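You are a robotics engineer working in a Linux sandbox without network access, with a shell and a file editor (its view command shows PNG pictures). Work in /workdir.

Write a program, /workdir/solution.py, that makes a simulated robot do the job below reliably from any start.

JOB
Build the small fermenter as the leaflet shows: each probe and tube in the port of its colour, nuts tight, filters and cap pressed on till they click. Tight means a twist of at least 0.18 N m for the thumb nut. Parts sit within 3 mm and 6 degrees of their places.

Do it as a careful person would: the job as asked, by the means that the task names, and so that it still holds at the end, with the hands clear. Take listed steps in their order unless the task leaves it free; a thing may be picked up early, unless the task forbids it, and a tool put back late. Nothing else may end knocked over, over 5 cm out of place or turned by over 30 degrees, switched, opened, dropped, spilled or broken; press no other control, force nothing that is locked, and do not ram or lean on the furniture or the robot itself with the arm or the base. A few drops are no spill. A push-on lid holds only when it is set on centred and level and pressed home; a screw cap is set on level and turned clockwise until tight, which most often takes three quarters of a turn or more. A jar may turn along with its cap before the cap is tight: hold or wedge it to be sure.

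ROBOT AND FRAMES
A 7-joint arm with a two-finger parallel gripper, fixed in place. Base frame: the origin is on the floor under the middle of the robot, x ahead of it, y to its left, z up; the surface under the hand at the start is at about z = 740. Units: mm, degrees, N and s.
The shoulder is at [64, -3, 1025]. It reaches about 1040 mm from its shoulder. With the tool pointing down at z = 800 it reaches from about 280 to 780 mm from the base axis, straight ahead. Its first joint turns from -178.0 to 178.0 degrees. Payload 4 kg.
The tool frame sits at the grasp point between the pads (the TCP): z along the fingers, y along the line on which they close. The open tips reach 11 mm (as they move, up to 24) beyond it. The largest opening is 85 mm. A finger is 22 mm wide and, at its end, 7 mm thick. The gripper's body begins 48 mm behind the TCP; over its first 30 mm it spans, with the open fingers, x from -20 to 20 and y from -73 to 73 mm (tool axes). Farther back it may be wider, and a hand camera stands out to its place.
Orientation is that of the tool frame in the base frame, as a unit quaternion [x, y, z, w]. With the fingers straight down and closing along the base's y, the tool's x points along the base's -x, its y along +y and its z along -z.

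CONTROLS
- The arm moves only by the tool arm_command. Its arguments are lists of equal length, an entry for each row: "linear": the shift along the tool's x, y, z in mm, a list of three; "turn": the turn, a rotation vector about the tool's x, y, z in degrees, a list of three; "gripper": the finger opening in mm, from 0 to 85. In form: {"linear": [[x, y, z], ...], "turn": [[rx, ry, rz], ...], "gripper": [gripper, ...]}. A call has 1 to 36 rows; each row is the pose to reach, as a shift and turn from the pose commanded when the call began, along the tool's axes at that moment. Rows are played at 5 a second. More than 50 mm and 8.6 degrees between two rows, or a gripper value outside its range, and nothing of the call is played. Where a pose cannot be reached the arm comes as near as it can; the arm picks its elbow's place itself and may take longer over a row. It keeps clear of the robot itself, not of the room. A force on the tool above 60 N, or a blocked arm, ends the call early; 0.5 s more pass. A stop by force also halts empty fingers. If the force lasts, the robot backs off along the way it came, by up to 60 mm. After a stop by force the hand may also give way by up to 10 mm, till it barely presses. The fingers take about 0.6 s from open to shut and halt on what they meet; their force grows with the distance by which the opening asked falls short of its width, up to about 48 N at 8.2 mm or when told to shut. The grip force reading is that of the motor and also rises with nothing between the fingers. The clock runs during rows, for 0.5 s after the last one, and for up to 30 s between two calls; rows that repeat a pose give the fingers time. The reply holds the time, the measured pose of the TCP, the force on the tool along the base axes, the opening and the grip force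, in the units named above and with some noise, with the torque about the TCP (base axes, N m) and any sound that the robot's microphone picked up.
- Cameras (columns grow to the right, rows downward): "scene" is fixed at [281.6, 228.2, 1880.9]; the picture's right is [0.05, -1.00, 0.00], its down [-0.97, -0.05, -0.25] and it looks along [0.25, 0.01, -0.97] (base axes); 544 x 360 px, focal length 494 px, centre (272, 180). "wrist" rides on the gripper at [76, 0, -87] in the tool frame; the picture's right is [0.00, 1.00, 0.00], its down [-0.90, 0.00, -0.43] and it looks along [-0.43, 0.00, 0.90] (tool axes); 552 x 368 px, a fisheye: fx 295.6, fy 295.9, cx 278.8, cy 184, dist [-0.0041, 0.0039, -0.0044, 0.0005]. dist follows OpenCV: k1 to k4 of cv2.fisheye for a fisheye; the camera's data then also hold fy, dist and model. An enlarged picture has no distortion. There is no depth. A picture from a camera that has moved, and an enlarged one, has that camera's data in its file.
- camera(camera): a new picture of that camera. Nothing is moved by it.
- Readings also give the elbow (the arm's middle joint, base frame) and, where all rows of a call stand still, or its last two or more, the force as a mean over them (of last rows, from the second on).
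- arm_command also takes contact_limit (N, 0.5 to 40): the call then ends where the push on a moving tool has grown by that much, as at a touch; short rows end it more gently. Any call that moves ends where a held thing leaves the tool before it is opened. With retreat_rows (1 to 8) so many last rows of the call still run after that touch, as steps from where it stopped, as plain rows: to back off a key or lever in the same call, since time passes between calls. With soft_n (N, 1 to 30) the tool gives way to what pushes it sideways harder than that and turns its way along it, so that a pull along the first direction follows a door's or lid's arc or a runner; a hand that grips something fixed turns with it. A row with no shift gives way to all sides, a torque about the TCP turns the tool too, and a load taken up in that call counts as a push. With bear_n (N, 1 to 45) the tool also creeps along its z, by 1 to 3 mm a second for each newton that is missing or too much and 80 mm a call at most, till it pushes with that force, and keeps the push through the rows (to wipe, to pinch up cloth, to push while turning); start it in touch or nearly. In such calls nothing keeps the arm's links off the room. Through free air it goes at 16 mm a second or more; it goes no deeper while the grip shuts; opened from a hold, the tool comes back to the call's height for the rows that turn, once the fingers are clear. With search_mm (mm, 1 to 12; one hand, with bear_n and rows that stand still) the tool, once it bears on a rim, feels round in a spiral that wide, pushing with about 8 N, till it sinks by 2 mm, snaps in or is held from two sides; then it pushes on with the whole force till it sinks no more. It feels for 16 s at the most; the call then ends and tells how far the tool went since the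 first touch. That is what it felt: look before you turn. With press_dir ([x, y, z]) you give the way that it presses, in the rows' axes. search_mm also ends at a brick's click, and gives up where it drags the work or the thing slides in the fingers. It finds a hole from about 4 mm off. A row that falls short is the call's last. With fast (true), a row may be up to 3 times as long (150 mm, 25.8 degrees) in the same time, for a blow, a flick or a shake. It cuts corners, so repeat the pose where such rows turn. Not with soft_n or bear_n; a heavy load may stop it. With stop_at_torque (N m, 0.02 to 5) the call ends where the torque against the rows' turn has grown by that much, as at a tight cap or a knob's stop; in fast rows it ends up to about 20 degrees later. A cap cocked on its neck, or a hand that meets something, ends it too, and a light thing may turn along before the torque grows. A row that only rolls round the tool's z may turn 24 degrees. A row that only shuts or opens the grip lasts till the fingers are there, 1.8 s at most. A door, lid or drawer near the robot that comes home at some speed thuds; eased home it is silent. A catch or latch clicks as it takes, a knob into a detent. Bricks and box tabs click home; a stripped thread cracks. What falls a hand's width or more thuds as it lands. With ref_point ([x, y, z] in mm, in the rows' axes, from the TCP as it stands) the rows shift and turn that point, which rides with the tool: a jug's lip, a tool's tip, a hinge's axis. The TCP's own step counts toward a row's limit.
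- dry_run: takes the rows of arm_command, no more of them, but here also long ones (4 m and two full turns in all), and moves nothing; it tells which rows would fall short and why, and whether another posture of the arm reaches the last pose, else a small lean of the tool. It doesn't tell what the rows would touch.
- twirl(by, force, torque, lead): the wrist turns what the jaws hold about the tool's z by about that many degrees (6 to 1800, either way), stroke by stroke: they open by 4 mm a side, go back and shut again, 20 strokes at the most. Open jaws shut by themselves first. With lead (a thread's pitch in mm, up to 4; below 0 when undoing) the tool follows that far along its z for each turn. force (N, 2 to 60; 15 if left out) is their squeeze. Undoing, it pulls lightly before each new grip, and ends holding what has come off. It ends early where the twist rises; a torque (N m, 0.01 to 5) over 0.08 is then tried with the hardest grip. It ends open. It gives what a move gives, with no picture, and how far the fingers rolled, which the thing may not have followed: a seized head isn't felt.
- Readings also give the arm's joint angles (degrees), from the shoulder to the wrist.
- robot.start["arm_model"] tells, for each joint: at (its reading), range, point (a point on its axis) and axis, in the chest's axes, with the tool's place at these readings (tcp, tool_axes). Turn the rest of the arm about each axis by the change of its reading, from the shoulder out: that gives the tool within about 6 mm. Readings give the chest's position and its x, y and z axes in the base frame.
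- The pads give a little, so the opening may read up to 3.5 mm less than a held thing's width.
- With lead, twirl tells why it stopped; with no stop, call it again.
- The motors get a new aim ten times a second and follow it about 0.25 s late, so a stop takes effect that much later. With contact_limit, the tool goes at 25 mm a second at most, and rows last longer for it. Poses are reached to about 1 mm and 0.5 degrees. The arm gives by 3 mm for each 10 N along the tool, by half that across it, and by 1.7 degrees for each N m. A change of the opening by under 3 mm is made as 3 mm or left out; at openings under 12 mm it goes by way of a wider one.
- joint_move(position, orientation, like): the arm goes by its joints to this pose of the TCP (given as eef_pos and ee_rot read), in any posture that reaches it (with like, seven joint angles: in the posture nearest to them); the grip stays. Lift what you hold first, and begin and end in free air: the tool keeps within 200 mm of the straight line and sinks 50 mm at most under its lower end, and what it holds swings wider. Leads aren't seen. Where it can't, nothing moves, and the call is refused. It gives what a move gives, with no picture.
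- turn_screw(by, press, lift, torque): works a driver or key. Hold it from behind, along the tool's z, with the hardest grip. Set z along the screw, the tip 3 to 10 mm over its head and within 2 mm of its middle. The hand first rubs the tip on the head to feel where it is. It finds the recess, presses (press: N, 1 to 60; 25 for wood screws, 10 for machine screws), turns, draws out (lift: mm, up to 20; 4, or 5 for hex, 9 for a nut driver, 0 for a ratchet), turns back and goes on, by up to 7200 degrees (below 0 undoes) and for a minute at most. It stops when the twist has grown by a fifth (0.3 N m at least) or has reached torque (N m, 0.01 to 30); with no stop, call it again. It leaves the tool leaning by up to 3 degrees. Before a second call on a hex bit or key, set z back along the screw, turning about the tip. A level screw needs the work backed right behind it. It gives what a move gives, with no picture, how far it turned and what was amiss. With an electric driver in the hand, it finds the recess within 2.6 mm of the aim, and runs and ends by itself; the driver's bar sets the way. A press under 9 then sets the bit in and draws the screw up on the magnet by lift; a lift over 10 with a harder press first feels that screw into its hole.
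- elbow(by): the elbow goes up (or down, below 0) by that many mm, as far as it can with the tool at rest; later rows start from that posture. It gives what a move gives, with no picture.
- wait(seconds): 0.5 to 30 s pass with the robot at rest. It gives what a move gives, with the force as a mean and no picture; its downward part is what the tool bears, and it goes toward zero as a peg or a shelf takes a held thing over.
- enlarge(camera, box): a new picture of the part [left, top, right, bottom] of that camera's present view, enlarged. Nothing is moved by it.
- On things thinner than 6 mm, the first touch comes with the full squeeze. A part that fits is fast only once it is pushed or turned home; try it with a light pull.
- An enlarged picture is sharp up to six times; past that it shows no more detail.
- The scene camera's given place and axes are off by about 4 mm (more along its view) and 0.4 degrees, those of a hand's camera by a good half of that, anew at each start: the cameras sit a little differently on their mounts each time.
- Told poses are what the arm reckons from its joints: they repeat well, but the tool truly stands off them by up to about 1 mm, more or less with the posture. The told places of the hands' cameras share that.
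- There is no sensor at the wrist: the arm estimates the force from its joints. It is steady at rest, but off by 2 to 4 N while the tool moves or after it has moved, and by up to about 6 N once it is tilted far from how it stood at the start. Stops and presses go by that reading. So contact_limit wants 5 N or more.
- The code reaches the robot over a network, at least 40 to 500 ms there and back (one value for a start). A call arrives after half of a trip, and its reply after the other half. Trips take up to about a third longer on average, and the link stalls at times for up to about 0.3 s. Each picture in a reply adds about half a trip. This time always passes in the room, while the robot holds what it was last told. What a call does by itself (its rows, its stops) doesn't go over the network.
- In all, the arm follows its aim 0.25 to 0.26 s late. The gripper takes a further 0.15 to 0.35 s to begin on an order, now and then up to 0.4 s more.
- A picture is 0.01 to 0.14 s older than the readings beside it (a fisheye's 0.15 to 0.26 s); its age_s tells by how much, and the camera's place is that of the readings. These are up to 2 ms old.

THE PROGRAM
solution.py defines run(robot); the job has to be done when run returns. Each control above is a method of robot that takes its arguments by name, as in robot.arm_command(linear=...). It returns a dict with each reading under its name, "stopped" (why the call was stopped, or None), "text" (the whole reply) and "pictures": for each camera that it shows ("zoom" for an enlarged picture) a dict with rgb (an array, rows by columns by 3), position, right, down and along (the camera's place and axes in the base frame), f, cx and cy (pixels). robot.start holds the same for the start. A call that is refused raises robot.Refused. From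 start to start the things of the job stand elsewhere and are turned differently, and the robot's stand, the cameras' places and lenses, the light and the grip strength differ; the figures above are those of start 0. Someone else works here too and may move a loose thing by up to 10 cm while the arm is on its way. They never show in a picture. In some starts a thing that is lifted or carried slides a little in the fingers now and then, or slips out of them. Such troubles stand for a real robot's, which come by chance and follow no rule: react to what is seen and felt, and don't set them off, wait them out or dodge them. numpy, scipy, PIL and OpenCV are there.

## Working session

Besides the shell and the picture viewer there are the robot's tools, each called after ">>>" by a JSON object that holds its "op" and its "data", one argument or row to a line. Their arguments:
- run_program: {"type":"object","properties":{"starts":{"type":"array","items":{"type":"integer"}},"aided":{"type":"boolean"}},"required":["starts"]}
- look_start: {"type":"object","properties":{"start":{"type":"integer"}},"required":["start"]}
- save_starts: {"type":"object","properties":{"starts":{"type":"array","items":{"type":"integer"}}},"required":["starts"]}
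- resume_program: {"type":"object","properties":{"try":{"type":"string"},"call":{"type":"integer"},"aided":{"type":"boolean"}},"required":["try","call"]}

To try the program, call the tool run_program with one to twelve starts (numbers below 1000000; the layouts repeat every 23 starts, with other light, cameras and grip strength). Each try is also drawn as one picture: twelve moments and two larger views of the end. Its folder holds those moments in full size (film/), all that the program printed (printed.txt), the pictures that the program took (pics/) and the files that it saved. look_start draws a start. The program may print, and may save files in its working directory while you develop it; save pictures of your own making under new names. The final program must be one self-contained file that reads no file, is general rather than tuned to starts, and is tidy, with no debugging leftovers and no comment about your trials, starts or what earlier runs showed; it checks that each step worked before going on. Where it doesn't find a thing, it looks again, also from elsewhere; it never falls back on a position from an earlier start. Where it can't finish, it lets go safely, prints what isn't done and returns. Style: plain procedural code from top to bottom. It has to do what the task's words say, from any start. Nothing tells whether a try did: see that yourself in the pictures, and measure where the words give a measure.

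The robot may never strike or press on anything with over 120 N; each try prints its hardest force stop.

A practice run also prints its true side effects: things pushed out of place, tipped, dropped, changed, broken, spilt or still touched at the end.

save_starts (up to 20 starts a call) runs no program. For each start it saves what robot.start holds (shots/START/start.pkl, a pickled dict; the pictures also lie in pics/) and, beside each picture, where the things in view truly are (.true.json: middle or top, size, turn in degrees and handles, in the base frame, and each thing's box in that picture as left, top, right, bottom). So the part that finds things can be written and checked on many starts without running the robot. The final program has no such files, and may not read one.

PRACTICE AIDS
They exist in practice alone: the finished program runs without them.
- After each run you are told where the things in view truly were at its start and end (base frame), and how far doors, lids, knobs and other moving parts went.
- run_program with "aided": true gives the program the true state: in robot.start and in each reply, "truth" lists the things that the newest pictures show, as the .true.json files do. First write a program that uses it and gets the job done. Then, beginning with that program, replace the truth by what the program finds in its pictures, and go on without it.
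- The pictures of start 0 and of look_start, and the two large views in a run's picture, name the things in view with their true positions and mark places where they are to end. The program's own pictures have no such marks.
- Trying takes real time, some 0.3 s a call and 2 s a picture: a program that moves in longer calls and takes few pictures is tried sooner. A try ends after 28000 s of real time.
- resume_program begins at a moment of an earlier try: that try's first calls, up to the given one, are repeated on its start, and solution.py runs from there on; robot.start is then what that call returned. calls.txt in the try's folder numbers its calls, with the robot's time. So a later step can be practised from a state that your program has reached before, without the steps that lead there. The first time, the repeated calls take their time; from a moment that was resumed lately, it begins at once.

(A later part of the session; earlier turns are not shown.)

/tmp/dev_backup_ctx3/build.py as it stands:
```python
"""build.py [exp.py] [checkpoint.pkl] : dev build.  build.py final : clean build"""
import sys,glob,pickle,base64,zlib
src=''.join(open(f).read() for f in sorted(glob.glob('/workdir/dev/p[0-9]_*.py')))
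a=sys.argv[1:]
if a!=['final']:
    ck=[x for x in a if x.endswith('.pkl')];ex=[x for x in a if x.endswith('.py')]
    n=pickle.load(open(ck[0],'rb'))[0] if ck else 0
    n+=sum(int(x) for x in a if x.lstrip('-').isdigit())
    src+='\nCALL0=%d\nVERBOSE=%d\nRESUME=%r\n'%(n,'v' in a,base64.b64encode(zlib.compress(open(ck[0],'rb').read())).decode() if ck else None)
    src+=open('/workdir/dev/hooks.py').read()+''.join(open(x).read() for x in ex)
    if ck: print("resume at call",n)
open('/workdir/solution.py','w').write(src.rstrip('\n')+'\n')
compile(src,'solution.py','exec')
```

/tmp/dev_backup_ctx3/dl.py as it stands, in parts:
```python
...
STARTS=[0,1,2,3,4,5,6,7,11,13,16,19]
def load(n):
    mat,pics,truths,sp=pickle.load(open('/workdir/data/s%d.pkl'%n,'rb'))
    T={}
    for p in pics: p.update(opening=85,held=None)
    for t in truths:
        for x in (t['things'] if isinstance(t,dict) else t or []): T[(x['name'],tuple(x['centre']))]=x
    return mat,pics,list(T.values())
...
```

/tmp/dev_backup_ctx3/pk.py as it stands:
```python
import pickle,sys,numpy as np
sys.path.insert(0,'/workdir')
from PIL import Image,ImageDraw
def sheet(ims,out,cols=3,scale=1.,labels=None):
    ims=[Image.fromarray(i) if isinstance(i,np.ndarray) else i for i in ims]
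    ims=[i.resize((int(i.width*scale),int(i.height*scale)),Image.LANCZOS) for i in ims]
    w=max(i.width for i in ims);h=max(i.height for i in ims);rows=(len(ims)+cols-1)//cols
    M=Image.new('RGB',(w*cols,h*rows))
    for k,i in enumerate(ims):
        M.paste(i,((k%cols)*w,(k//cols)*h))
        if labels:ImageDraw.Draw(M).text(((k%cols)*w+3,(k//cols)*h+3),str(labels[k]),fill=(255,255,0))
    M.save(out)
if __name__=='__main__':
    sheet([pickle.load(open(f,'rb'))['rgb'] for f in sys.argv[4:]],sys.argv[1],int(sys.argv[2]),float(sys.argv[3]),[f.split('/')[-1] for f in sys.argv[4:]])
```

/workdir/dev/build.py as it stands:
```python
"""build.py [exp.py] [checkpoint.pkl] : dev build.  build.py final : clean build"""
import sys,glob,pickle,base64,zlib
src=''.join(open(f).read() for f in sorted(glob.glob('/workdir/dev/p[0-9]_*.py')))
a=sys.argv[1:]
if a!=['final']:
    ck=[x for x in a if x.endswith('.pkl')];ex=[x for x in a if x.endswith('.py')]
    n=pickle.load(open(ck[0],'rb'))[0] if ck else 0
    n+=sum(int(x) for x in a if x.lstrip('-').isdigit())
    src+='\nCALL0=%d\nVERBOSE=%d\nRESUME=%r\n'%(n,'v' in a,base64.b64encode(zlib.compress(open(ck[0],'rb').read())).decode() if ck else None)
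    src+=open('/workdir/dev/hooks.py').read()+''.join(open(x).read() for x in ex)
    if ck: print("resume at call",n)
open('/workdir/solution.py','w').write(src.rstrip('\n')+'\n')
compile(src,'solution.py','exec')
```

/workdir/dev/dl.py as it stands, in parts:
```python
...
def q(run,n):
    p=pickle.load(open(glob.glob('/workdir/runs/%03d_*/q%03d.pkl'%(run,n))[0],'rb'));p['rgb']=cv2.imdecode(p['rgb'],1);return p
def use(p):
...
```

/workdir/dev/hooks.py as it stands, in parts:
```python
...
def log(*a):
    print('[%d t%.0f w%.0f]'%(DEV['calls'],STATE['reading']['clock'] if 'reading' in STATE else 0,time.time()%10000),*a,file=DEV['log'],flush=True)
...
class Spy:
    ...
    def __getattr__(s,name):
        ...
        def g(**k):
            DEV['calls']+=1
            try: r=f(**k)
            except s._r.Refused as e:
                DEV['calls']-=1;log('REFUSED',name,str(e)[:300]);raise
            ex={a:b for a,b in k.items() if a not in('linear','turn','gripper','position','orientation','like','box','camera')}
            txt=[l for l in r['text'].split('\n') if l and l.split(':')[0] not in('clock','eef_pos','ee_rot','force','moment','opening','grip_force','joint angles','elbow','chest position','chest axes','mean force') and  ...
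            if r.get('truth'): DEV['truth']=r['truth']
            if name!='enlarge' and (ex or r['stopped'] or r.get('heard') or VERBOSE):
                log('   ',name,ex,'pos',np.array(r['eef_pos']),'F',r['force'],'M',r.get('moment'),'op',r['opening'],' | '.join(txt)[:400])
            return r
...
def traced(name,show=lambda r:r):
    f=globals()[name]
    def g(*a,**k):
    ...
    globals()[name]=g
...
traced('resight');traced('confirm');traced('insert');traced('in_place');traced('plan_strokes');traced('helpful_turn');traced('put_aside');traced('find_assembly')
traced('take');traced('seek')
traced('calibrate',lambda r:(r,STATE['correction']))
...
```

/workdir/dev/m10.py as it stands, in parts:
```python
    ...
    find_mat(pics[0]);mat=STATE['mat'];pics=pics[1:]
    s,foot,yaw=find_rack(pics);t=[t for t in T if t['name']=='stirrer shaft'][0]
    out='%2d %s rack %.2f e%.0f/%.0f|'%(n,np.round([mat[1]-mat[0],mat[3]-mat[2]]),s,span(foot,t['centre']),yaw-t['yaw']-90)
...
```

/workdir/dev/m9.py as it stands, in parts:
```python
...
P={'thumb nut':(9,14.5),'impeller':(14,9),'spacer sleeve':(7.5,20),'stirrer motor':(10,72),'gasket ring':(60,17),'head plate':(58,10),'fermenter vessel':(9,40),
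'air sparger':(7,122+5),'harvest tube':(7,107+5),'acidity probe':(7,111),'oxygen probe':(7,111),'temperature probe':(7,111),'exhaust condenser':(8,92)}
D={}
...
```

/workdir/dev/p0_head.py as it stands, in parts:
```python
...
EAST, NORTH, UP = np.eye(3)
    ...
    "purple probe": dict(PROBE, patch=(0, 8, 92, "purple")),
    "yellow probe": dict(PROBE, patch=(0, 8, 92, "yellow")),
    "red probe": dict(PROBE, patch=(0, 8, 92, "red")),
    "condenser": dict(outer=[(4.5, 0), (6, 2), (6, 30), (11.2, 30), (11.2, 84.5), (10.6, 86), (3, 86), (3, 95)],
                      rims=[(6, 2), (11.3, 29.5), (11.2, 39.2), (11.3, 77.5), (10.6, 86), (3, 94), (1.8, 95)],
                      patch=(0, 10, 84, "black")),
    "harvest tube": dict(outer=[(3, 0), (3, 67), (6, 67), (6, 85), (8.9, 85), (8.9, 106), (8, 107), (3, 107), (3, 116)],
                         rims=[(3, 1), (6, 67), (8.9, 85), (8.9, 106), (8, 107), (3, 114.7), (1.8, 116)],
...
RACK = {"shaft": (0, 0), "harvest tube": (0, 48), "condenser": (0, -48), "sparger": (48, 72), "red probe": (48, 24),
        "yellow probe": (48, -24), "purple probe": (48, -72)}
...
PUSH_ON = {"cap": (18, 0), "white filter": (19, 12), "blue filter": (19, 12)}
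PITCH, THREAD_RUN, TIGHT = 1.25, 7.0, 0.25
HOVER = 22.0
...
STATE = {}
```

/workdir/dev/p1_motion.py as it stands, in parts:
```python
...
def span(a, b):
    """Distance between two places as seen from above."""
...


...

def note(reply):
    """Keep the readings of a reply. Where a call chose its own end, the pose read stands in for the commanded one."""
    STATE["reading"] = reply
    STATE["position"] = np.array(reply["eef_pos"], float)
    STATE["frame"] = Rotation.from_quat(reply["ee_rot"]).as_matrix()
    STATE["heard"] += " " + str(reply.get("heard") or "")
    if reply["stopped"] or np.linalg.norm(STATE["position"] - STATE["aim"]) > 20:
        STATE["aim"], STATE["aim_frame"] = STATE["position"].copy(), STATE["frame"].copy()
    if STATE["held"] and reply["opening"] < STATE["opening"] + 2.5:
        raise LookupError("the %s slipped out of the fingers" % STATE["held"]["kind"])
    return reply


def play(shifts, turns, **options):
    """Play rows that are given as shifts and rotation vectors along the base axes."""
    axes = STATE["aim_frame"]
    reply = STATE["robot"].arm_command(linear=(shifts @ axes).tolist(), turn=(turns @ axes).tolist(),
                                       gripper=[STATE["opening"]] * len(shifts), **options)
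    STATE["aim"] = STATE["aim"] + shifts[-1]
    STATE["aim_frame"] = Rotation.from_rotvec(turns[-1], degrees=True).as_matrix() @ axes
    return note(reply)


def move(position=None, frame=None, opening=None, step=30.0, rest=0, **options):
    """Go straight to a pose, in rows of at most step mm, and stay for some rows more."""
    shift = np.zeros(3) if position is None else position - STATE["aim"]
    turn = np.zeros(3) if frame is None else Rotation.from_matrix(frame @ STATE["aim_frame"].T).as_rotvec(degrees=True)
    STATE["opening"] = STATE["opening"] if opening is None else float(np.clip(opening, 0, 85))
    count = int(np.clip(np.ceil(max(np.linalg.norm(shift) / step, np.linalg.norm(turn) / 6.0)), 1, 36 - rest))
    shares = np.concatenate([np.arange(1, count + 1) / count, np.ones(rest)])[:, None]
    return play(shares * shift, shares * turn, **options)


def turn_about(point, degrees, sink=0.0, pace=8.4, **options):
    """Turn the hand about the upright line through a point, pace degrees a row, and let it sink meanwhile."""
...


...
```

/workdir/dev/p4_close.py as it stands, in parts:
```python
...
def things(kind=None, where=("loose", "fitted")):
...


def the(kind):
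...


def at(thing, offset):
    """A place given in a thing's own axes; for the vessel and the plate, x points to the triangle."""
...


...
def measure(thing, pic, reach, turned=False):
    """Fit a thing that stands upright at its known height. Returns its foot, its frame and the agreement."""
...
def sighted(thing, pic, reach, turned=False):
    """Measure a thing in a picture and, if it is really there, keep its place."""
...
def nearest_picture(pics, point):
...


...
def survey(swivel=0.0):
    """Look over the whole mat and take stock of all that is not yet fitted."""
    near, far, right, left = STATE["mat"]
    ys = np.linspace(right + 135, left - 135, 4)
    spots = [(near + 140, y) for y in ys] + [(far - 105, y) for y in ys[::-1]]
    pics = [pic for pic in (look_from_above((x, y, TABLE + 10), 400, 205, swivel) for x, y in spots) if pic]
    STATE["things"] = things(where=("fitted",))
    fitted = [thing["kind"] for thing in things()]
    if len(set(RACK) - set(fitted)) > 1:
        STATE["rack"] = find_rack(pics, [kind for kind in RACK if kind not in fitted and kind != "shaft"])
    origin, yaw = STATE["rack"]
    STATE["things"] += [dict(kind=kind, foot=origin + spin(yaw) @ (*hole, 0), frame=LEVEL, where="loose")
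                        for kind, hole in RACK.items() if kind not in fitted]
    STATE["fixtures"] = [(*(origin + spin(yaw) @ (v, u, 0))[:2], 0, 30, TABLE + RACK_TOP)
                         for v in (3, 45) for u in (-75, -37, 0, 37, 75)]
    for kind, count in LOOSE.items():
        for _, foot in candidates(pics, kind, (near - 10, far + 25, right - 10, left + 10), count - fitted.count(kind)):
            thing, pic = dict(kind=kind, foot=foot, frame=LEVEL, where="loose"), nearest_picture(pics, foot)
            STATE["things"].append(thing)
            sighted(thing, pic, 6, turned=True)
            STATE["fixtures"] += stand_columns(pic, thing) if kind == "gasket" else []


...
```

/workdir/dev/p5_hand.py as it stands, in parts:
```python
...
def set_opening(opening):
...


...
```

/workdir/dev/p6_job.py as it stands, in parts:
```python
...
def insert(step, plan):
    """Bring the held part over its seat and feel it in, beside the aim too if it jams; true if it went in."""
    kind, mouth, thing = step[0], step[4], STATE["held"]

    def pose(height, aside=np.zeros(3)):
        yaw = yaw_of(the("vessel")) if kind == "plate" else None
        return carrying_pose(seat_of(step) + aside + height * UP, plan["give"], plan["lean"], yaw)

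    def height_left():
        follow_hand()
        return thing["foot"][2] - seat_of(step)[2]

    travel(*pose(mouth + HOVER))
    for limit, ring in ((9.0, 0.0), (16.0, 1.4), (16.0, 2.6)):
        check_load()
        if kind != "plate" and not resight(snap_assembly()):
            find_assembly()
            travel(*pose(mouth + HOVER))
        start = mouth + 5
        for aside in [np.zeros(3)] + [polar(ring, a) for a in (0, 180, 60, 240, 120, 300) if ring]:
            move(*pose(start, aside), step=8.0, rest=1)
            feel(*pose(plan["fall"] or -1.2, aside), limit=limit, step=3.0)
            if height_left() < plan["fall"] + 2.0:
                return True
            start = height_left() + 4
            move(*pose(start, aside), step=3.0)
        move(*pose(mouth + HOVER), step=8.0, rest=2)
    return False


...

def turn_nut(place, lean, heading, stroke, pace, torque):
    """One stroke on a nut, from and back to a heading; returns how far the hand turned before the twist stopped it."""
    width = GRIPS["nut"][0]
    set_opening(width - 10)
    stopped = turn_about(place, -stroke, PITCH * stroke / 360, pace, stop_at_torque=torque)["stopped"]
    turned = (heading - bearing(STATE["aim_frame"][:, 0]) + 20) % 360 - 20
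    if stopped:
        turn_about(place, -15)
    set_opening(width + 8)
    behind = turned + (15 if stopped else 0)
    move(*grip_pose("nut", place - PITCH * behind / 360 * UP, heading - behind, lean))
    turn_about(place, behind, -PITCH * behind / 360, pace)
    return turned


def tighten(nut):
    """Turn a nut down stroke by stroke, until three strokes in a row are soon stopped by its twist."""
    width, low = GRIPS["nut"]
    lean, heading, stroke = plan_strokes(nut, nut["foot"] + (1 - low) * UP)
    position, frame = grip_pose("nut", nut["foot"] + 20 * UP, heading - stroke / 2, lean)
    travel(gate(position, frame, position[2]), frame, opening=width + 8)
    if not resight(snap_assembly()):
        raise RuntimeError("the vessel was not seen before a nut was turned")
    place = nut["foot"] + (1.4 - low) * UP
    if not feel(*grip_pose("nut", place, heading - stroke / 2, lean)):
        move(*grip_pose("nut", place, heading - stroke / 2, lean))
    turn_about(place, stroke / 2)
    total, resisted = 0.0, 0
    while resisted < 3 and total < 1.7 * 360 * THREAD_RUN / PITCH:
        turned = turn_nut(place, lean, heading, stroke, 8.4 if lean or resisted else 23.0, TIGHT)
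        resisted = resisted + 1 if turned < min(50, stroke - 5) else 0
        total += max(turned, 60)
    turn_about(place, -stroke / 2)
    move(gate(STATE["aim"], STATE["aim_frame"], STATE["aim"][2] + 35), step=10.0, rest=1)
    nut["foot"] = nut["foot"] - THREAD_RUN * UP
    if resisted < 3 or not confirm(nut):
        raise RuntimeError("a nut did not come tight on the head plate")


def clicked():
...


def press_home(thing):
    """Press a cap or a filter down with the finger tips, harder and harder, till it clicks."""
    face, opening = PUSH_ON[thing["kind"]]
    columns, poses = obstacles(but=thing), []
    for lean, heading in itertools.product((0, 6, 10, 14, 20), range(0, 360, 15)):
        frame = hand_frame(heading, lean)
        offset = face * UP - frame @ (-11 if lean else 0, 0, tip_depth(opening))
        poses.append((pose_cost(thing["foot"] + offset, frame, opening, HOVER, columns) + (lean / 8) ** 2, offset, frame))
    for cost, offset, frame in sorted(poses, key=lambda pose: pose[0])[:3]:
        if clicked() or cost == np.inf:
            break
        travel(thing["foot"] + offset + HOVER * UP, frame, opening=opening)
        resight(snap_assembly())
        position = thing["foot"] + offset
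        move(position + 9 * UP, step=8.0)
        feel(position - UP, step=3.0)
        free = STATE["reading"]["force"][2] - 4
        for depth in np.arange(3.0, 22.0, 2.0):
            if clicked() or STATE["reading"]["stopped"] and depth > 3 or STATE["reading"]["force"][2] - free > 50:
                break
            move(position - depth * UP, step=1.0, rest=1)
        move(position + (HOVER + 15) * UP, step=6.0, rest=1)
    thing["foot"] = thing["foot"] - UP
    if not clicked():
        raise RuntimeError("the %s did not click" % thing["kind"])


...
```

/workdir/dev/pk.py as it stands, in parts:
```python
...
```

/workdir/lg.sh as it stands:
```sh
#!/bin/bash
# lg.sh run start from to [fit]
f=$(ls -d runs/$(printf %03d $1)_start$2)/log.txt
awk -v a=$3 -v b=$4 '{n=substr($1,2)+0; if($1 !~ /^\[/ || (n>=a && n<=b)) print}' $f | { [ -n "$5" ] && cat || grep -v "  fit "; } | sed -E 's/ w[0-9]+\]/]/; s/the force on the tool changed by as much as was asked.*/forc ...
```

```bash
cd /workdir; ./lg.sh 25 1 820 866 | cut -c1-150; python - <<'E'
import pickle
for n in (825,847):
    t=pickle.load(open('/workdir/runs/025_start1/q%d.pkl'%n,'rb'))['truth']
    print([x for x in t if x['name'] in('air filter','air sparger','stirrer motor')])
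E
```

```text
[820 t1454] {} pos [616.8 150. 937. ] F [-1.8, -0.7, -0.7] M [-0.04, -0.18, 0.1] op 25.6 
[821 t1457] {'cl': 9.0} pos [616.8 150.3 927.7] F [-1.5, -0.5, -0.8] M [0.03, -0.16, 0.09] op 25.6 stopped in row 5: force
[822 t1459] {} pos [615.7 150.5 931.9] F [-0.9, -0.4, -1.2] M [0.04, -0.15, -0.02] op 25.6 
[823 t1460] {} pos [616.5 150.2 954. ] F [-1.3, -0.1, -0.8] M [-0.14, -0.14, 0.02] op 25.6 
[824 t1462] check_load -> (True, array([-4.85, 0.22, 34.22]), array([ 6.57, 0.01, -56.92]))
[825 t1462] resight -> True
[826 t1462] {} pos [616.4 150.2 937. ] F [-1.5, -0.8, -0.1] M [0.15, -0.16, 0.2] op 25.6 
[827 t1465] {'cl': 16.0} pos [616.4 150.4 923.6] F [-1.9, 0.0, 2.2] M [-0.18, -0.13, 0.11] op 25.6 
[827 t1467] insert -> True
[828 t1467] {} pos [616.1 150.4 922.3] F [-1.0, -0.3, 0.6] M [-0.09, -0.12, 0.14] op 31.9 
[829 t1468] {} pos [616.4 150.4 967.8] F [-1.5, -0.5, -0.4] M [0.11, -0.23, 0.14] op 31.9 
[830 t1470] resight -> True
[831 t1470] in_place blue filter -> True
[831 t1470] confirm blue filter -> True
[832 t1470] {} pos [ 616.4 150.3 1018.7] F [-0.8, -0.7, -0.1] M [0.11, -0.13, 0.03] op 31.9 
[833 t1472] joint_move {} pos [ 616.4 150.4 1018.5] F [-0.1, 0.0, 0.4] M [-0.05, -0.01, 0.14] op 31.9 
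[834 t1473] {} pos [ 616.2 150.8 1018.4] F [-0.3, 0.7, 0.4] M [-0.15, 0.06, 0.1] op 12.0 
[835 t1474] {} pos [615.4 151. 954.6] F [-0.8, 0.0, 0.1] M [-0.11, -0.11, 0.31] op 12.0 
[836 t1476] resight -> True
[837 t1476] {} pos [615.5 151. 941.5] F [-0.2, 0.6, 0.4] M [-0.09, -0.1, 0.31] op 12.0 
[838 t1477] {'cl': 8.0} pos [615.7 151.2 932.9] F [0.0, 0.5, 2.7] M [-0.23, 0.1, 0.24] op 12.0 
[839 t1479] {} pos [615.8 151.2 932.8] F [-0.6, 0.3, 5.8] M [-0.21, 0.15, 0.25] op 12.0 
[840 t1480] {} pos [615.8 151.2 932.7] F [-0.9, 0.1, 8.1] M [-0.24, 0.24, 0.23] op 12.0 
[841 t1481] {} pos [615.9 151.3 932.6] F [-1.8, -0.1, 11.1] M [-0.27, 0.27, 0.21] op 12.0 
[842 t1482] {} pos [615.8 151.3 932.6] F [-2.5, -0.3, 13.9] M [-0.28, 0.31, 0.22] op 12.0 
[843 t1483] {} pos [615.9 151.4 932.5] F [-3.1, -0.3, 16.7] M [-0.27, 0.32, 0.21] op 12.4 
[844 t1485] {} pos [615.8 151.5 932.4] F [-2.2, -0.3, 18.0] M [-0.27, 0.31, 0.2] op 12.0 
[845 t1486] {} pos [615.8 151.5 932.4] F [-2.8, -0.5, 20.9] M [-0.29, 0.35, 0.2] op 12.4 
[846 t1487] {} pos [615.8 151.5 932.2] F [-3.4, -0.7, 23.6] M [-0.3, 0.34, 0.21] op 12.4 
[847 t1488] {} pos [615.8 151.4 932.1] F [-3.9, -0.1, 26.3] M [-0.27, 0.37, 0.21] op 12.4 
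[848 t1490] {} pos [615.9 151.6 932. ] F [-5.1, -1.0, 29.3] M [-0.3, 0.41, 0.22] op 12.8 
[849 t1491] {} pos [614.7 150.5 949.3] F [-0.5, -0.2, -0.4] M [0.01, 0.0, -0.02] op 12.0 
[850 t1493] {} pos [ 615. 151.1 1017.6] F [-0.8, -0.9, -1.0] M [-0.02, -0.05, 0.0] op 12.0 
[851 t1494] joint_move {} pos [ 614.8 151.3 1018.4] F [-0.7, 0.1, 1.1] M [-0.15, -0.05, 0.15] op 12.0 
[852 t1496] {} pos [615. 151.3 954.8] F [-0.3, -0.6, 0.5] M [0.03, -0.03, 0.2] op 12.0 
[853 t1497] resight -> True
[854 t1497] {} pos [615.3 151.4 941.2] F [0.2, -0.7, 0.3] M [0.11, -0.01, 0.16] op 12.0 
[855 t1498] {'cl': 8.0} pos [615.8 151.6 932.8] F [-1.5, -0.4, 3.2] M [0.12, -0.34, 0.21] op 12.0 
[856 t1500] {} pos [616. 151.4 932.7] F [-2.0, -0.3, 6.2] M [0.13, -0.33, 0.22] op 12.4 
[857 t1501] {} pos [616.1 151.3 932.6] F [-2.3, 0.2, 9.1] M [0.15, -0.28, 0.22] op 12.4 
[858 t1502] {} pos [616.2 151.5 932.5] F [-3.1, -0.8, 12.0] M [0.12, -0.21, 0.21] op 12.4 
[859 t1503] {} pos [616.1 151.4 932.5] F [-3.1, -0.1, 14.9] M [0.13, -0.11, 0.19] op 12.4 
[860 t1505] {} pos [615.9 151.5 932.4] F [-2.5, -0.4, 17.7] M [0.18, -0.12, 0.19] op 12.4 
[861 t1506] {} pos [616.1 151.5 932.3] F [-4.2, -0.6, 19.4] M [0.18, -0.06, 0.21] op 12.4 
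[862 t1507] {} pos [615.9 151.5 932.3] F [-3.7, -0.7, 21.9] M [0.14, -0.08, 0.17] op 12.4 
[863 t1508] {} pos [616.4 151.6 932. ] F [-4.3, -0.9, 24.8] M [0.15, -0.03, 0.2] op 12.4 
[864 t1510] {} pos [616.5 151.7 932. ] F [-5.1, -1.1, 27.4] M [0.11, 0.0, 0.19] op 12.4 
[865 t1511] {} pos [616.6 151.8 931.9] F [-6.0, -1.3, 30.4] M [0.11, 0.04, 0.19] op 12.4 
[866 t1512] {} pos [615.5 150.3 950. ] F [-1.0, 0.3, -0.6] M [-0.03, -0.15, 0.03] op 12.0 
[{'name': 'air sparger', 'centre': [614.0, 151.0, 831.0], 'size': [18.0, 18.0, 131.0], 'yaw': -125.0, 'tilt': 2, 'foot_top_z': [765.0, 897.0]}, {'name': 'stirrer motor', 'centre': [592.0, 181.0, 897.0], 'size': [38.0, 38.0, 72.0], 'yaw': -13.0, 'tilt': 0, 'foot_top_z': [861.0, 933.0]}]Traceback (most recent call last):
  File "<stdin>", line 3, in <module>
FileNotFoundError: [Errno 2] No such file or directory: '/workdir/runs/025_start1/q847.pkl'
```

```bash
cd /workdir; grep -ho "stopped in row.*" runs/02[345]_*/log.txt | sed -E 's/row [0-9]+/row N/; s/[0-9.]+ mm/X mm/g' | sort | uniq -c | sort -rn | head; grep -h "op [0-9.]* [a-zA-Z]" runs/0*/log.txt | sed -E 's/.* op [0-9.]+ //' | grep -v "^stopped in row\|^heard" | sed -E 's/[0-9.]+/N/g' | sort | uniq -c | sort -rn | head -12 | cut -c1-420; grep -h REFUSED runs/024*/log.txt | cut -d']' -f2 | sort | uniq -c
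```

```text
    179 stopped in row N: the torque grew by the amount asked; the commanded pose is now the measured one
     26 stopped in row N: the force on the tool changed by as much as was asked; the commanded pose now lies on the row's line, as far along as the tool got
      1 stopped in row N: the held thing left the tool; the commanded pose is now the measured one
      6 fingers rolled: N | strokes: N
      3 fingers rolled: N | strokes: N | stopped: the twist at the wrist rose to the torque asked for
      2 joints allow a turn about the tool's z of: [N, -N]
      7  REFUSED joint_move it found no way there; nothing moved
```

```bash
cd /workdir; for s in 0 1 2 5 6 11; do echo "== $s"; python - $s <<'E'
import re,sys
s=sys.argv[1];out=[];cur=None;ins=0
for l in open('/workdir/runs/024_start%s/log.txt'%s):
    m=re.search(r'==== step (\d+) (.*)',l)
    if m: out.append('| %s:'%m.group(2)[:6])
    if 'contact_limit' in l and re.search(r"limit': (9|16)",l): out.append('s' if 'stopped' in l else 'i')
    for k,t in (('-> False','F'),('REFUSED','R'),('] seek','seek'),('] survey','survey'),('put_aside','aside'),('find_assembly','FA')):
        if k in l: out.append(t if t!='F' else l.split('] ')[1].split()[0]+'!')
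    m=re.search(r'check_load -> \((\w+)',l)
    if m and m.group(1)=='False': out.append('load!')
print(' '.join(out))
E
done
```

```text
== 0
R survey FA | shaft: i | impell: i | sleeve: i | impell: i | gasket: i | plate: i | nut: s i | nut: s i i i | nut: i | purple: i | yellow: i | red pr: i | conden: i | harves: i | sparge: R i | motor: i | cap: s i | white : s i | blue f: s
== 1
survey FA | shaft: i | impell: i | sleeve: i | impell: i | gasket: i | plate: i | nut: i | nut: s s s s s i | nut: seek i | purple: take! seek i | yellow: i | red pr: R i | conden: i | harves: i | sparge: R i | motor: i | cap: i | white : i | blue f: i
== 2
survey FA | shaft: i | impell: i | sleeve: i | impell: i | gasket: i | plate: i | nut: i | nut: i | nut: i | purple: i | yellow: i | red pr: i | conden: i | harves: i | sparge: i | motor: i | cap: i | white : i | blue f: i
== 5
R survey FA | shaft: i | impell: i | sleeve: i | impell: i | gasket: i | plate: i | nut: i | nut: s i i i | nut: i | purple: i | yellow: R i | red pr: R i | conden: i | harves: i | sparge: i | motor: i | cap: i | white : i | blue f: s
== 6
survey FA | shaft: i | impell: i | sleeve: i | impell: i | gasket: i | plate: aside i | nut: i | nut: i | nut: s i i i | purple: i | yellow: i | red pr: i | conden: i | harves: i | sparge: i | motor: i | cap: s | white : i | blue f: i i i i
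== 11
survey FA | shaft: i | impell: i | sleeve: i | impell: i | gasket: i | plate: aside seek s i i i i i i | nut: i | nut: i | nut: i | purple: i | yellow: i | red pr: i | conden: i | harves: i | sparge: i | motor: i | cap: s | white : i | blue f: i
```

```bash
cd /workdir; grep -n "left the tool" runs/024*/log.txt | cut -c1-60; n=$(grep "==== step 8" runs/024_start1/log.txt | sed 's/\[//; s/ .*//'); ./lg.sh 24 1 $n $((n+32)) fit | sed 's/M \[[^]]*\]//' | cut -c1-160;  n=$(grep "==== step 9" runs/024_start1/log.txt | sed 's/\[//; s/ .*//'); ./lg.sh 24 1 $n $((n+20)) fit | sed 's/M \[[^]]*\]//' | cut -c1-160 | tail -n +4
```

```text
runs/024_start1/log.txt:276:[470 t811 w2625]     arm_command
[459 t795] fit f459_087 [520.74 168.55 860. ] d [ 0.2 -0.75 0. ] tilt [0. 0.] yaw -30.9 s 0.60
[459 t795] in_place nut -> True
[459 t795] confirm nut -> True
[459 t795] == checkpoint 07
[459 t795] ==== step 8 nut
[459 t795] plan_grip nut -> {'cost': 0.7, 'lean': 10.0, 'offset': (0, 0), 'take': 50.0, 'give': 0.0, 'fall': 0.0}
[464 t804] fit f464_088 [545.74 543.36 740. ] d [-2.99 -0.66 0. ] tilt [0. 0.] yaw 0.0 s 0.61
[466 t805] {'cl': 8.0} pos [546.3 543.2 768.2] F [-0.4, -0.5, 0.3]  op 40.3 
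[470 t811] {} pos [545.6 543.3 793.9] F [-0.4, -0.1, -1.7]  op 15.5 stopped in row 1: the held thing left the tool; the commanded pose is now the measured one
[475 t816] fit f475_089 [546.55 543.81 740. ] d [-0.11 -0.58 0. ] tilt [0. 0.] yaw 0.2 s 0.66
[475 t816] seek nut -> True
[475 t816] plan_grip nut -> {'cost': 0.7, 'lean': 10.0, 'offset': (0, 0), 'take': 50.0, 'give': 0.0, 'fall': 0.0}
[479 t823] fit f479_090 [547.08 543.54 740. ] d [ 0.53 -0.27 0. ] tilt [0. 0.] yaw 0.2 s 0.59
[481 t824] {'cl': 8.0} pos [547.5 543.8 768.2] F [0.9, -0.3, 1.2]  op 40.3 
[484 t830] take nut -> True
[488 t835] fit f488_091 [646.05 132.53 897.91] d [ 0.15 -0.2 0.04] tilt [-0.97 -0.33] yaw -49.9 s 0.62
[488 t835] fit f488_092 [646.1 132.53 897.95] d [0.05 0. 0.04] tilt [-1.11 -0.35] yaw -49.9 s 0.62
[488 t835] check_load -> (True, array([-5.12, 0.16, 27.99]), array([ 9.14, 0.37, -56.56]))
[489 t835] fit f489_093 [592. 179.56 740. ] d [ 0.26 -0.43 0. ] tilt [0. 0.] yaw 8.8 s 0.65
[489 t835] resight -> True
[491 t838] {'cl': 9.0} pos [647.1 131.7 895.8] F [-2.4, -1.6, 2.2]  op 25.2 
[491 t839] insert -> True
[570 t996] == checkpoint 08
[570 t996] ==== step 9 purple probe
[570 t996] plan_grip purple probe -> {'cost': 2.9, 'lean': -8.0, 'offset': (0, 0), 'take': 190.0, 'give': 40.0, 'fall': 0.0}
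[575 t1010] fit f575_099 [ 732.17 -203.57 745. ] d [6.65 2.41 0. ] tilt [ 0.1 -0.01] yaw -0.0 s 0.57
[575 t1010] take purple probe -> False
[581 t1023] fit f581_100 [ 731.87 -203.74 745. ] d [-0.29 -0.17 0. ] tilt [-0.06 0.09] yaw 0.0 s 0.64
[581 t1023] seek purple probe -> True
[581 t1023] plan_grip purple probe -> {'cost': 3.2, 'lean': -8.0, 'offset': (0, 0), 'take': 180.0, 'give': 40.0, 'fall': 0.0}
[585 t1037] fit f585_101 [ 732.04 -203.38 745. ] d [0.17 0.36 0. ] tilt [0.1 0.05] yaw -0.0 s 0.58
[587 t1038] {'cl': 8.0} pos [ 732.5 -204.2 852.1] F [-0.6, -0.8, 0.7]  op 31.5 
[590 t1045] take purple probe -> True
```

```bash
cd /workdir; n=$(grep "==== step 5" runs/024_start11/log.txt | sed 's/\[//; s/ .*//'); m=$(grep "==== step 6" runs/024_start11/log.txt | sed 's/\[//; s/ .*//'); ./lg.sh 24 11 $n $m fit | grep -v plan_grip | sed 's/M \[[^]]*\]//' | cut -c1-140 | tail -n +14;  n=$(grep "==== step 18" runs/024_start6/log.txt | sed 's/\[//; s/ .*//'); ./lg.sh 24 6 $((n+12)) $((n+36)) fit | sed 's/M \[[^]]*\]//' | cut -c1-140
```

```text
[182 t354] put_aside plate -> True
[188 t362] fit f188_064 [704.44 402.92 740. ] d [-0.29 0.27 0. ] tilt [0. 0.] yaw 81.0 s 0.82
[188 t362] fit f188_065 [704.43 402.94 740. ] d [-0.01 0.01 0. ] tilt [0. 0.] yaw 80.9 s 0.85
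[188 t362] seek plate -> True
[191 t368] fit f191_066 [713.28 197.54 740. ] d [0.22 0.21 0. ] tilt [0. 0.] yaw 0.7 s 0.55
[191 t368] resight -> True
[196 t378] fit f196_067 [704.73 402.56 740. ] d [ 0.3 -0.38 0. ] tilt [0. 0.] yaw 80.9 s 0.77
[198 t379] {'cl': 8.0} pos [705.1 402.9 782.3] F [-1.1, 0.4, 2.4]  op 43.6 
[201 t384] take plate -> True
[205 t392] fit f205_068 [713.56 196.69 912.37] d [ 0.84 -0.65 0.3 ] tilt [-0.06 0.07] yaw 0.6 s 0.74
[205 t392] fit f205_069 [713.59 196.65 912.3 ] d [ 0.03 -0.04 -0.07] tilt [-0.18 0.13] yaw 0.6 s 0.74
[205 t392] check_load -> (True, array([-10.77, -0.08, 41.22]), array([ 14.55, 0.16, -55.42]))
[207 t394] {'cl': 9.0} pos [713.7 197.1 895.4] F [0.0, -0.2, 1.3]  op 29.5 stopped in row 16: force
[210 t402] fit f210_070 [711.33 198.02 911.28] d [-0.41 0.2 -0.44] tilt [ 1.95 -1.26] yaw 1.1 s 0.73
[210 t402] fit f210_071 [711.29 198.08 911.47] d [-0.04 0.06 0.19] tilt [ 2.41 -1.56] yaw 1.1 s 0.74
[210 t402] check_load -> (True, array([-11.31, 0.03, 41.53]), array([ 16.49, -0.08, -54.88]))
[212 t404] {'cl': 16.0} pos [712.7 198. 895.7] F [-0.1, -0.2, 4.7]  op 30.1 
[215 t411] {'cl': 16.0} pos [713.1 198.5 895.5] F [-2.6, 1.0, 3.0]  op 30.1 
[218 t414] {'cl': 16.0} pos [712.3 198. 896.6] F [2.3, -0.8, 2.7]  op 30.1 
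[221 t418] {'cl': 16.0} pos [713.4 199.2 896. ] F [-0.5, -3.2, 0.9]  op 29.5 
[224 t421] {'cl': 16.0} pos [712.3 197.9 896.3] F [2.1, -0.7, 1.8]  op 29.5 
[227 t425] {'cl': 16.0} pos [712.2 198.8 893.2] F [2.2, -1.1, -1.7]  op 29.5 
[227 t426] insert -> True
[230 t430] fit f230_072 [712.6 197.89 740. ] d [-0.68 0.35 0. ] tilt [0. 0.] yaw 1.1 s 0.61
[230 t430] resight -> True
[231 t430] fit f231_073 [712.6 197.89 850. ] d [0.01 0. 0. ] tilt [0. 0.] yaw 1.0 s 0.69
[231 t430] in_place plate -> True
[231 t430] confirm plate -> True
[231 t430] == checkpoint 05
[231 t430] ==== step 6 nut
[802 t1381] fit f802_157 [585.02 196.12 919.16] d [-0.32 -0.48 -0.31] tilt [0.43 0.07] yaw -29.7 s 0.69
[802 t1381] fit f802_158 [584.97 196.1 919.09] d [-0.04 -0.02 -0.07] tilt [0.45 0.09] yaw -29.7 s 0.69
[802 t1381] check_load -> (True, array([-4.15, 0.32, 33.96]), array([ 6.34, 0.19, -56.95]))
[803 t1381] fit f803_159 [619.69 211.2 740. ] d [0.01 0.08 0. ] tilt [0. 0.] yaw -95.3 s 0.68
[803 t1381] resight -> True
[805 t1384] {'cl': 9.0} pos [586.1 196.1 927.9] F [-1.7, -2.0, 8.5]  op 25.5 
[808 t1388] fit f808_160 [585.99 196.85 919.11] d [-0.11 0.02 -0.19] tilt [ 0.14 -0.02] yaw -29.7 s 0.68
[808 t1388] fit f808_161 [585.95 196.85 919.08] d [-0.03 -0.01 -0.03] tilt [ 0.2 -0.02] yaw -29.7 s 0.68
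[808 t1388] check_load -> (True, array([-4.26, 0.26, 34.13]), array([ 6.45, 0.33, -56.94]))
[809 t1388] fit f809_162 [620.08 211.22 740. ] d [0.39 0.01 0. ] tilt [0. 0.] yaw -95.4 s 0.66
[809 t1388] resight -> True
[811 t1392] {'cl': 16.0} pos [586.6 196.5 928.3] F [-0.2, -2.9, 9.4]  op 25.5 
[814 t1396] {'cl': 16.0} pos [588.5 196.8 929.8] F [-3.0, -3.6, 12.2]  op 25.5 
[817 t1400] {'cl': 16.0} pos [585.2 196.1 923. ] F [2.1, -2.6, 3.5]  op 25.5 
[817 t1401] insert -> True
[820 t1404] fit f820_163 [619.98 211.3 740. ] d [-0.09 0.08 0. ] tilt [0. 0.] yaw -95.4 s 0.65
[820 t1404] resight -> True
[821 t1404] fit f821_164 [585.57 196.03 889. ] d [-0.78 0.15 0. ] tilt [0. 0.] yaw -29.7 s 0.70
[821 t1404] in_place blue filter -> True
[821 t1404] confirm blue filter -> True
```

```bash
cd /workdir; cat > dev/ed.py <<'E'
def sub(f,a,b):
    f='/workdir/dev/'+f;s=open(f).read();assert s.count(a)==1,(f,a,s.count(a));open(f,'w').write(s.replace(a,b))
def between(f,a,b,new):
    f='/workdir/dev/'+f;s=open(f).read();i=s.index(a);j=s.index(b,i) if b else len(s);open(f,'w').write(s[:i]+new+s[j:])
E
python - <<'E'
import sys;sys.path.insert(0,'dev')
from ed import *
between('p1_motion.py','def note(reply)','def move(','''def note(reply):
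    """Keep the readings of a reply. Where a call chose its own end, the pose read stands in for the commanded one."""
    STATE["reading"] = reply
    STATE["position"] = np.array(reply["eef_pos"], float)
    STATE["frame"] = Rotation.from_quat(reply["ee_rot"]).as_matrix()
    STATE["heard"] += " " + str(reply.get("heard") or "")
    astray = np.linalg.norm(STATE["position"] - STATE["aim"]) > 12 + np.linalg.norm(reply["force"])
    if astray or reply["stopped"] and "row's line" not in reply["text"]:
        STATE["aim"], STATE["aim_frame"] = STATE["position"].copy(), STATE["frame"].copy()
    if STATE["held"] and reply["opening"] < STATE["opening"] + 2.5:
        raise LookupError("the %s slipped out of the fingers" % STATE["held"]["kind"])
    return reply


def play(shifts, turns, **options):
    """Play rows that are given as shifts and rotation vectors along the base axes."""
    axes, share = STATE["aim_frame"], 1.0
    reply = STATE["robot"].arm_command(linear=(shifts @ axes).tolist(), turn=(turns @ axes).tolist(),
                                       gripper=[STATE["opening"]] * len(shifts), **options)
    if "row's line" in reply["text"]:
        share = (reply["eef_pos"] - STATE["aim"]) @ shifts[-1] / max(shifts[-1] @ shifts[-1], 1e-6)
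    STATE["aim"] = STATE["aim"] + share * shifts[-1]
    STATE["aim_frame"] = Rotation.from_rotvec(np.clip(share, 0, 1) * turns[-1], degrees=True).as_matrix() @ axes
    return note(reply)


''')
sub('p6_job.py','''    for limit, ring in ((9.0, 0.0), (16.0, 1.4), (16.0, 2.6)):''','''    for limit, depth, ring in ((9.0, 1.2, 0.0), (14.0, 5.0, 1.3), (14.0, 5.0, 2.5)):''')
sub('p6_job.py','plan["fall"] or -1.2, aside','plan["fall"] or -depth, aside')
sub('p6_job.py','''        turn_about(place, -15)
    set_opening(width + 8)
    behind = turned + (15 if stopped else 0)''','''        turn_about(place, -PROOF)
    set_opening(width + 8)
    behind = min(turned + PROOF, stroke) if stopped else stroke''')
sub('p6_job.py','''def turn_nut(place, lean, heading, stroke, pace, torque):
    """One stroke on a nut, from and back to a heading; returns how far the hand turned before the twist stopped it."""''','''def turn_nut(place, lean, heading, stroke, pace):
    """One stroke on a nut, from and back to a heading; returns how far the hand turned before the twist stopped it."""''')
sub('p6_job.py','stop_at_torque=torque','stop_at_torque=TIGHT')
sub('p6_job.py','''    if stopped:
        turn_about(place, -PROOF)''','''    if stopped:
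        turn_about(place, -np.clip(stroke + 15 - turned, 1, PROOF))''')
sub('p6_job.py','''8.4 if lean or resisted else 23.0, TIGHT)''','''8.4 if lean or resisted else 23.0)''')
sub('p0_head.py','PITCH, THREAD_RUN, TIGHT = 1.25, 7.0, 0.25','''# A nut's thread; the twist that stops a stroke, and the turn by which the fingers then draw it up till they slip.
PITCH, THREAD_RUN, TIGHT, PROOF = 1.25, 7.0, 0.25, 25.0''')
between('p6_job.py','        free = STATE["reading"]["force"][2] - 4','        move(position + (HOVER + 15)','''        for depth in np.arange(3.0, 48.0, 2.5):
            if clicked() or STATE["reading"]["force"][2] > 50 or STATE["position"][2] < position[2] - 5:
                break
            if move(position - depth * UP, step=1.3, rest=1)["stopped"]:
                break
''')
sub('hooks.py',"traced('take');","traced('take');traced('turn_nut',lambda r:round(r));")
sub('hooks.py',"if name!='enlarge' and (ex or","if name!='enlarge' and (ex and 'stop_at_torque' not in ex or")
sub('hooks.py',"r['stopped'] or r.get('heard')","r['stopped'] and 'stop_at_torque' not in ex or r.get('heard') or np.linalg.norm(r['force'])>15")
E
sed -n '/^def turn_nut/,/^def tighten/p' dev/p6_job.py; cat dev/plan_test.py | head -20
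```

```text
def turn_nut(place, lean, heading, stroke, pace):
    """One stroke on a nut, from and back to a heading; returns how far the hand turned before the twist stopped it."""
    width = GRIPS["nut"][0]
    set_opening(width - 10)
    stopped = turn_about(place, -stroke, PITCH * stroke / 360, pace, stop_at_torque=TIGHT)["stopped"]
    turned = (heading - bearing(STATE["aim_frame"][:, 0]) + 20) % 360 - 20
    if stopped:
        turn_about(place, -np.clip(stroke + 15 - turned, 1, PROOF))
    set_opening(width + 8)
    behind = min(turned + PROOF, stroke) if stopped else stroke
    move(*grip_pose("nut", place - PITCH * behind / 360 * UP, heading - behind, lean))
    turn_about(place, behind, -PITCH * behind / 360, pace)
    return turned


def tighten(nut):
exec(open('/workdir/dev/dl.py').read())
import os
for n in [int(a) for a in sys.argv[1:]] or STARTS:
    f='/workdir/data/st%d.pkl'%n
    mat,pics,T=load(n)
    if not os.path.exists(f):
        STATE.update(things=[],fixtures=[],held=None);find_mat(pics[0]);it=iter(pics[1:]);look_from_above=lambda *a:next(it,None)
        survey();pickle.dump(STATE,open(f,'wb'))
    STATE.update(pickle.load(open(f,'rb')));v=the('vessel');v['where']='fitted'
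    NM={'plate':'head plate','vessel':'fermenter vessel','gasket':'gasket ring','motor':'stirrer motor','impeller':'impeller','nut':'thumb nut','sleeve':'spacer sleeve'}
    err=[(t['kind'],round(min(span(t['foot'],x['centre']) for x in T if x['name']==NM[t['kind']]))) for t in STATE['things'] if t['kind'] in NM and any(x['name']==NM[t['kind']] for x in T)]
    out='%2d r%.0f %s\n  '%(n,span(v['foot'],SHOULDER),[e for e in err if e[1]>5]);t0=time.time()
    for step in STEPS:
        kind=step[0]
        if kind=='plate':
            def put_aside(t,place,turn=None):
                global out
                p=plan_grip(t,place,HOVER);out+=' [aside %s %s %s]'%(t['kind'],place[:2],p and (round(p['cost']),p['lean']));t['foot']=place;return True
            clear_round_vessel()
        for thing in sorted(things(kind,('loose',)),key=lambda t:span(t['foot'],SHOULDER)):
```

```bash
cd /workdir; cat > dev/rack_test.py <<'E'
exec(open('/workdir/dev/dl.py').read())
NM={'shaft':'stirrer shaft','harvest tube':'harvest tube','condenser':'exhaust condenser','sparger':'air sparger','red probe':'acidity probe','yellow probe':'oxygen probe','purple probe':'temperature probe'}
for n in STARTS:
    mat,pics,T=load(n);STATE.update(pickle.load(open('/workdir/data/st%d.pkl'%n,'rb')))
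    o=[]
    for k in RACK:
        t=the(k);tr=[x['centre'] for x in T if x['name']==NM[k]]
        if not tr: continue
        e0=span(t['foot'],tr[0]);p=nearest_picture(pics[1:],at(t,(0,0,70)));f,F,s=measure(t,p,9)
        o.append('%.0f>%.0f(%.2f)'%(e0,span(f,tr[0]),s))
    print(n,*o)
E
python dev/rack_test.py
```

```text
0 2>3(0.50) 2>1(0.57) 2>3(0.62) 3>2(0.60) 1>2(0.51) 2>2(0.53) 2>2(0.59)
1 2>2(0.43) 1>1(0.60) 5>1(0.68) 2>2(0.56) 3>3(0.48) 5>2(0.60) 7>2(0.63)
2 2>3(0.47) 2>2(0.52) 2>1(0.63) 3>4(0.56) 3>1(0.51) 3>1(0.57) 2>0(0.60)
3 4>4(0.54) 4>1(0.58) 4>2(0.59) 4>3(0.60) 3>1(0.51) 2>1(0.60) 3>2(0.61)
4 4>3(0.48) 3>1(0.55) 4>2(0.63) 4>1(0.57) 3>1(0.46) 4>2(0.56) 5>1(0.60)
5 4>3(0.56) 3>1(0.58) 4>4(0.57) 4>1(0.57) 3>1(0.58) 4>4(0.51) 5>3(0.56)
6 2>4(0.54) 1>3(0.52) 3>3(0.62) 3>3(0.61) 2>3(0.49) 3>3(0.57) 4>2(0.60)
7 1>2(0.49) 1>1(0.61) 2>3(0.59) 2>2(0.63) 2>2(0.59) 2>3(0.52) 2>3(0.56)
11 1>1(0.49) 2>4(0.57) 2>2(0.59) 2>5(0.60) 3>4(0.55) 3>2(0.52) 4>3(0.59)
13 4>2(0.45) 2>0(0.55) 6>1(0.57) 1>0(0.57) 1>1(0.48) 4>1(0.54) 7>1(0.56)
16 1>1(0.45) 2>2(0.56) 1>1(0.56) 1>3(0.54) 2>2(0.56) 1>2(0.49) 1>2(0.53)
19 4>7(0.52) 4>4(0.51) 6>6(0.64) 4>3(0.56) 3>5(0.46) 4>6(0.55) 6>4(0.57)
```

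```bash
cd /workdir; python - <<'E'
import sys;sys.path.insert(0,'dev')
from ed import *
sub('p4_close.py','''                         for v in (3, 45) for u in (-75, -37, 0, 37, 75)]
''','''                         for v in (3, 45) for u in (-75, -37, 0, 37, 75)]
    for thing in things(where=("loose",)):
        sighted(thing, nearest_picture(pics, at(thing, (0, 0, 70))), 9)
''')
E
python dev/build.py; cat > sm.py <<'E'
"""sm.py run : one-line summary per start"""
import re,sys,glob
for d in sorted(glob.glob('/workdir/runs/%03d_*'%int(sys.argv[1])),key=lambda d:int(d.split('start')[1])):
    out=[];strokes=0
    for l in open(d+'/log.txt'):
        m=re.search(r'==== step (\d+) (.*)',l)
        if m: out.append('|%s@%s'%(m.group(2)[:3],l[1:].split()[0]))
        if re.search(r"limit': (9|14)",l): out.append('s' if 'stopped' in l else 'i')
        for k,t in (('-> False','F'),('] seek','seek'),('] survey','survey'),('put_aside','aside'),('find_assembly','FA'),('left the tool','SLIP'),('thud','THUD'),('crack','CRACK'),('Traceback','CRASH'),('plan_grip','P'),('] EVENT','E')):
            if k in l:
                if t=='P':
                    m=re.search(r"'cost': ([\d.]+)",l)
                    if m and float(m.group(1))>12: out.append('c%.0f'%float(m.group(1)))
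                elif t=='E': out.append('<'+l.split('EVENT ')[1].strip()+'>')
                else: out.append(t if t!='F' else l.split('] ')[1].split()[0]+'!')
        if 'check_load -> (False' in l: out.append('load!')
        m=re.search(r'F \[[^]]* ([\d.]+)\].*heard: snap',l)
        if m: out.append('*%.0f'%float(m.group(1)))
    s=' '.join(out);s=re.sub(r'\|\w+@\d+ i (?=\|)','.',s+' ')
    print(d.split('start')[1],s)
E
python sm.py 24 | head -2
```

```text
0 survey FA ......|nut@189 s |nut@351 s .......|mot@685 c13 i |cap@706 s *1 |whi@733 s *22 |blu@776 s *0 
1 survey FA .......|nut@344 s |nut@459 SLIP seek i |pur@570 take! seek i ......|cap@730 i *21 |whi@767 i *24 |blu@804 i 
```

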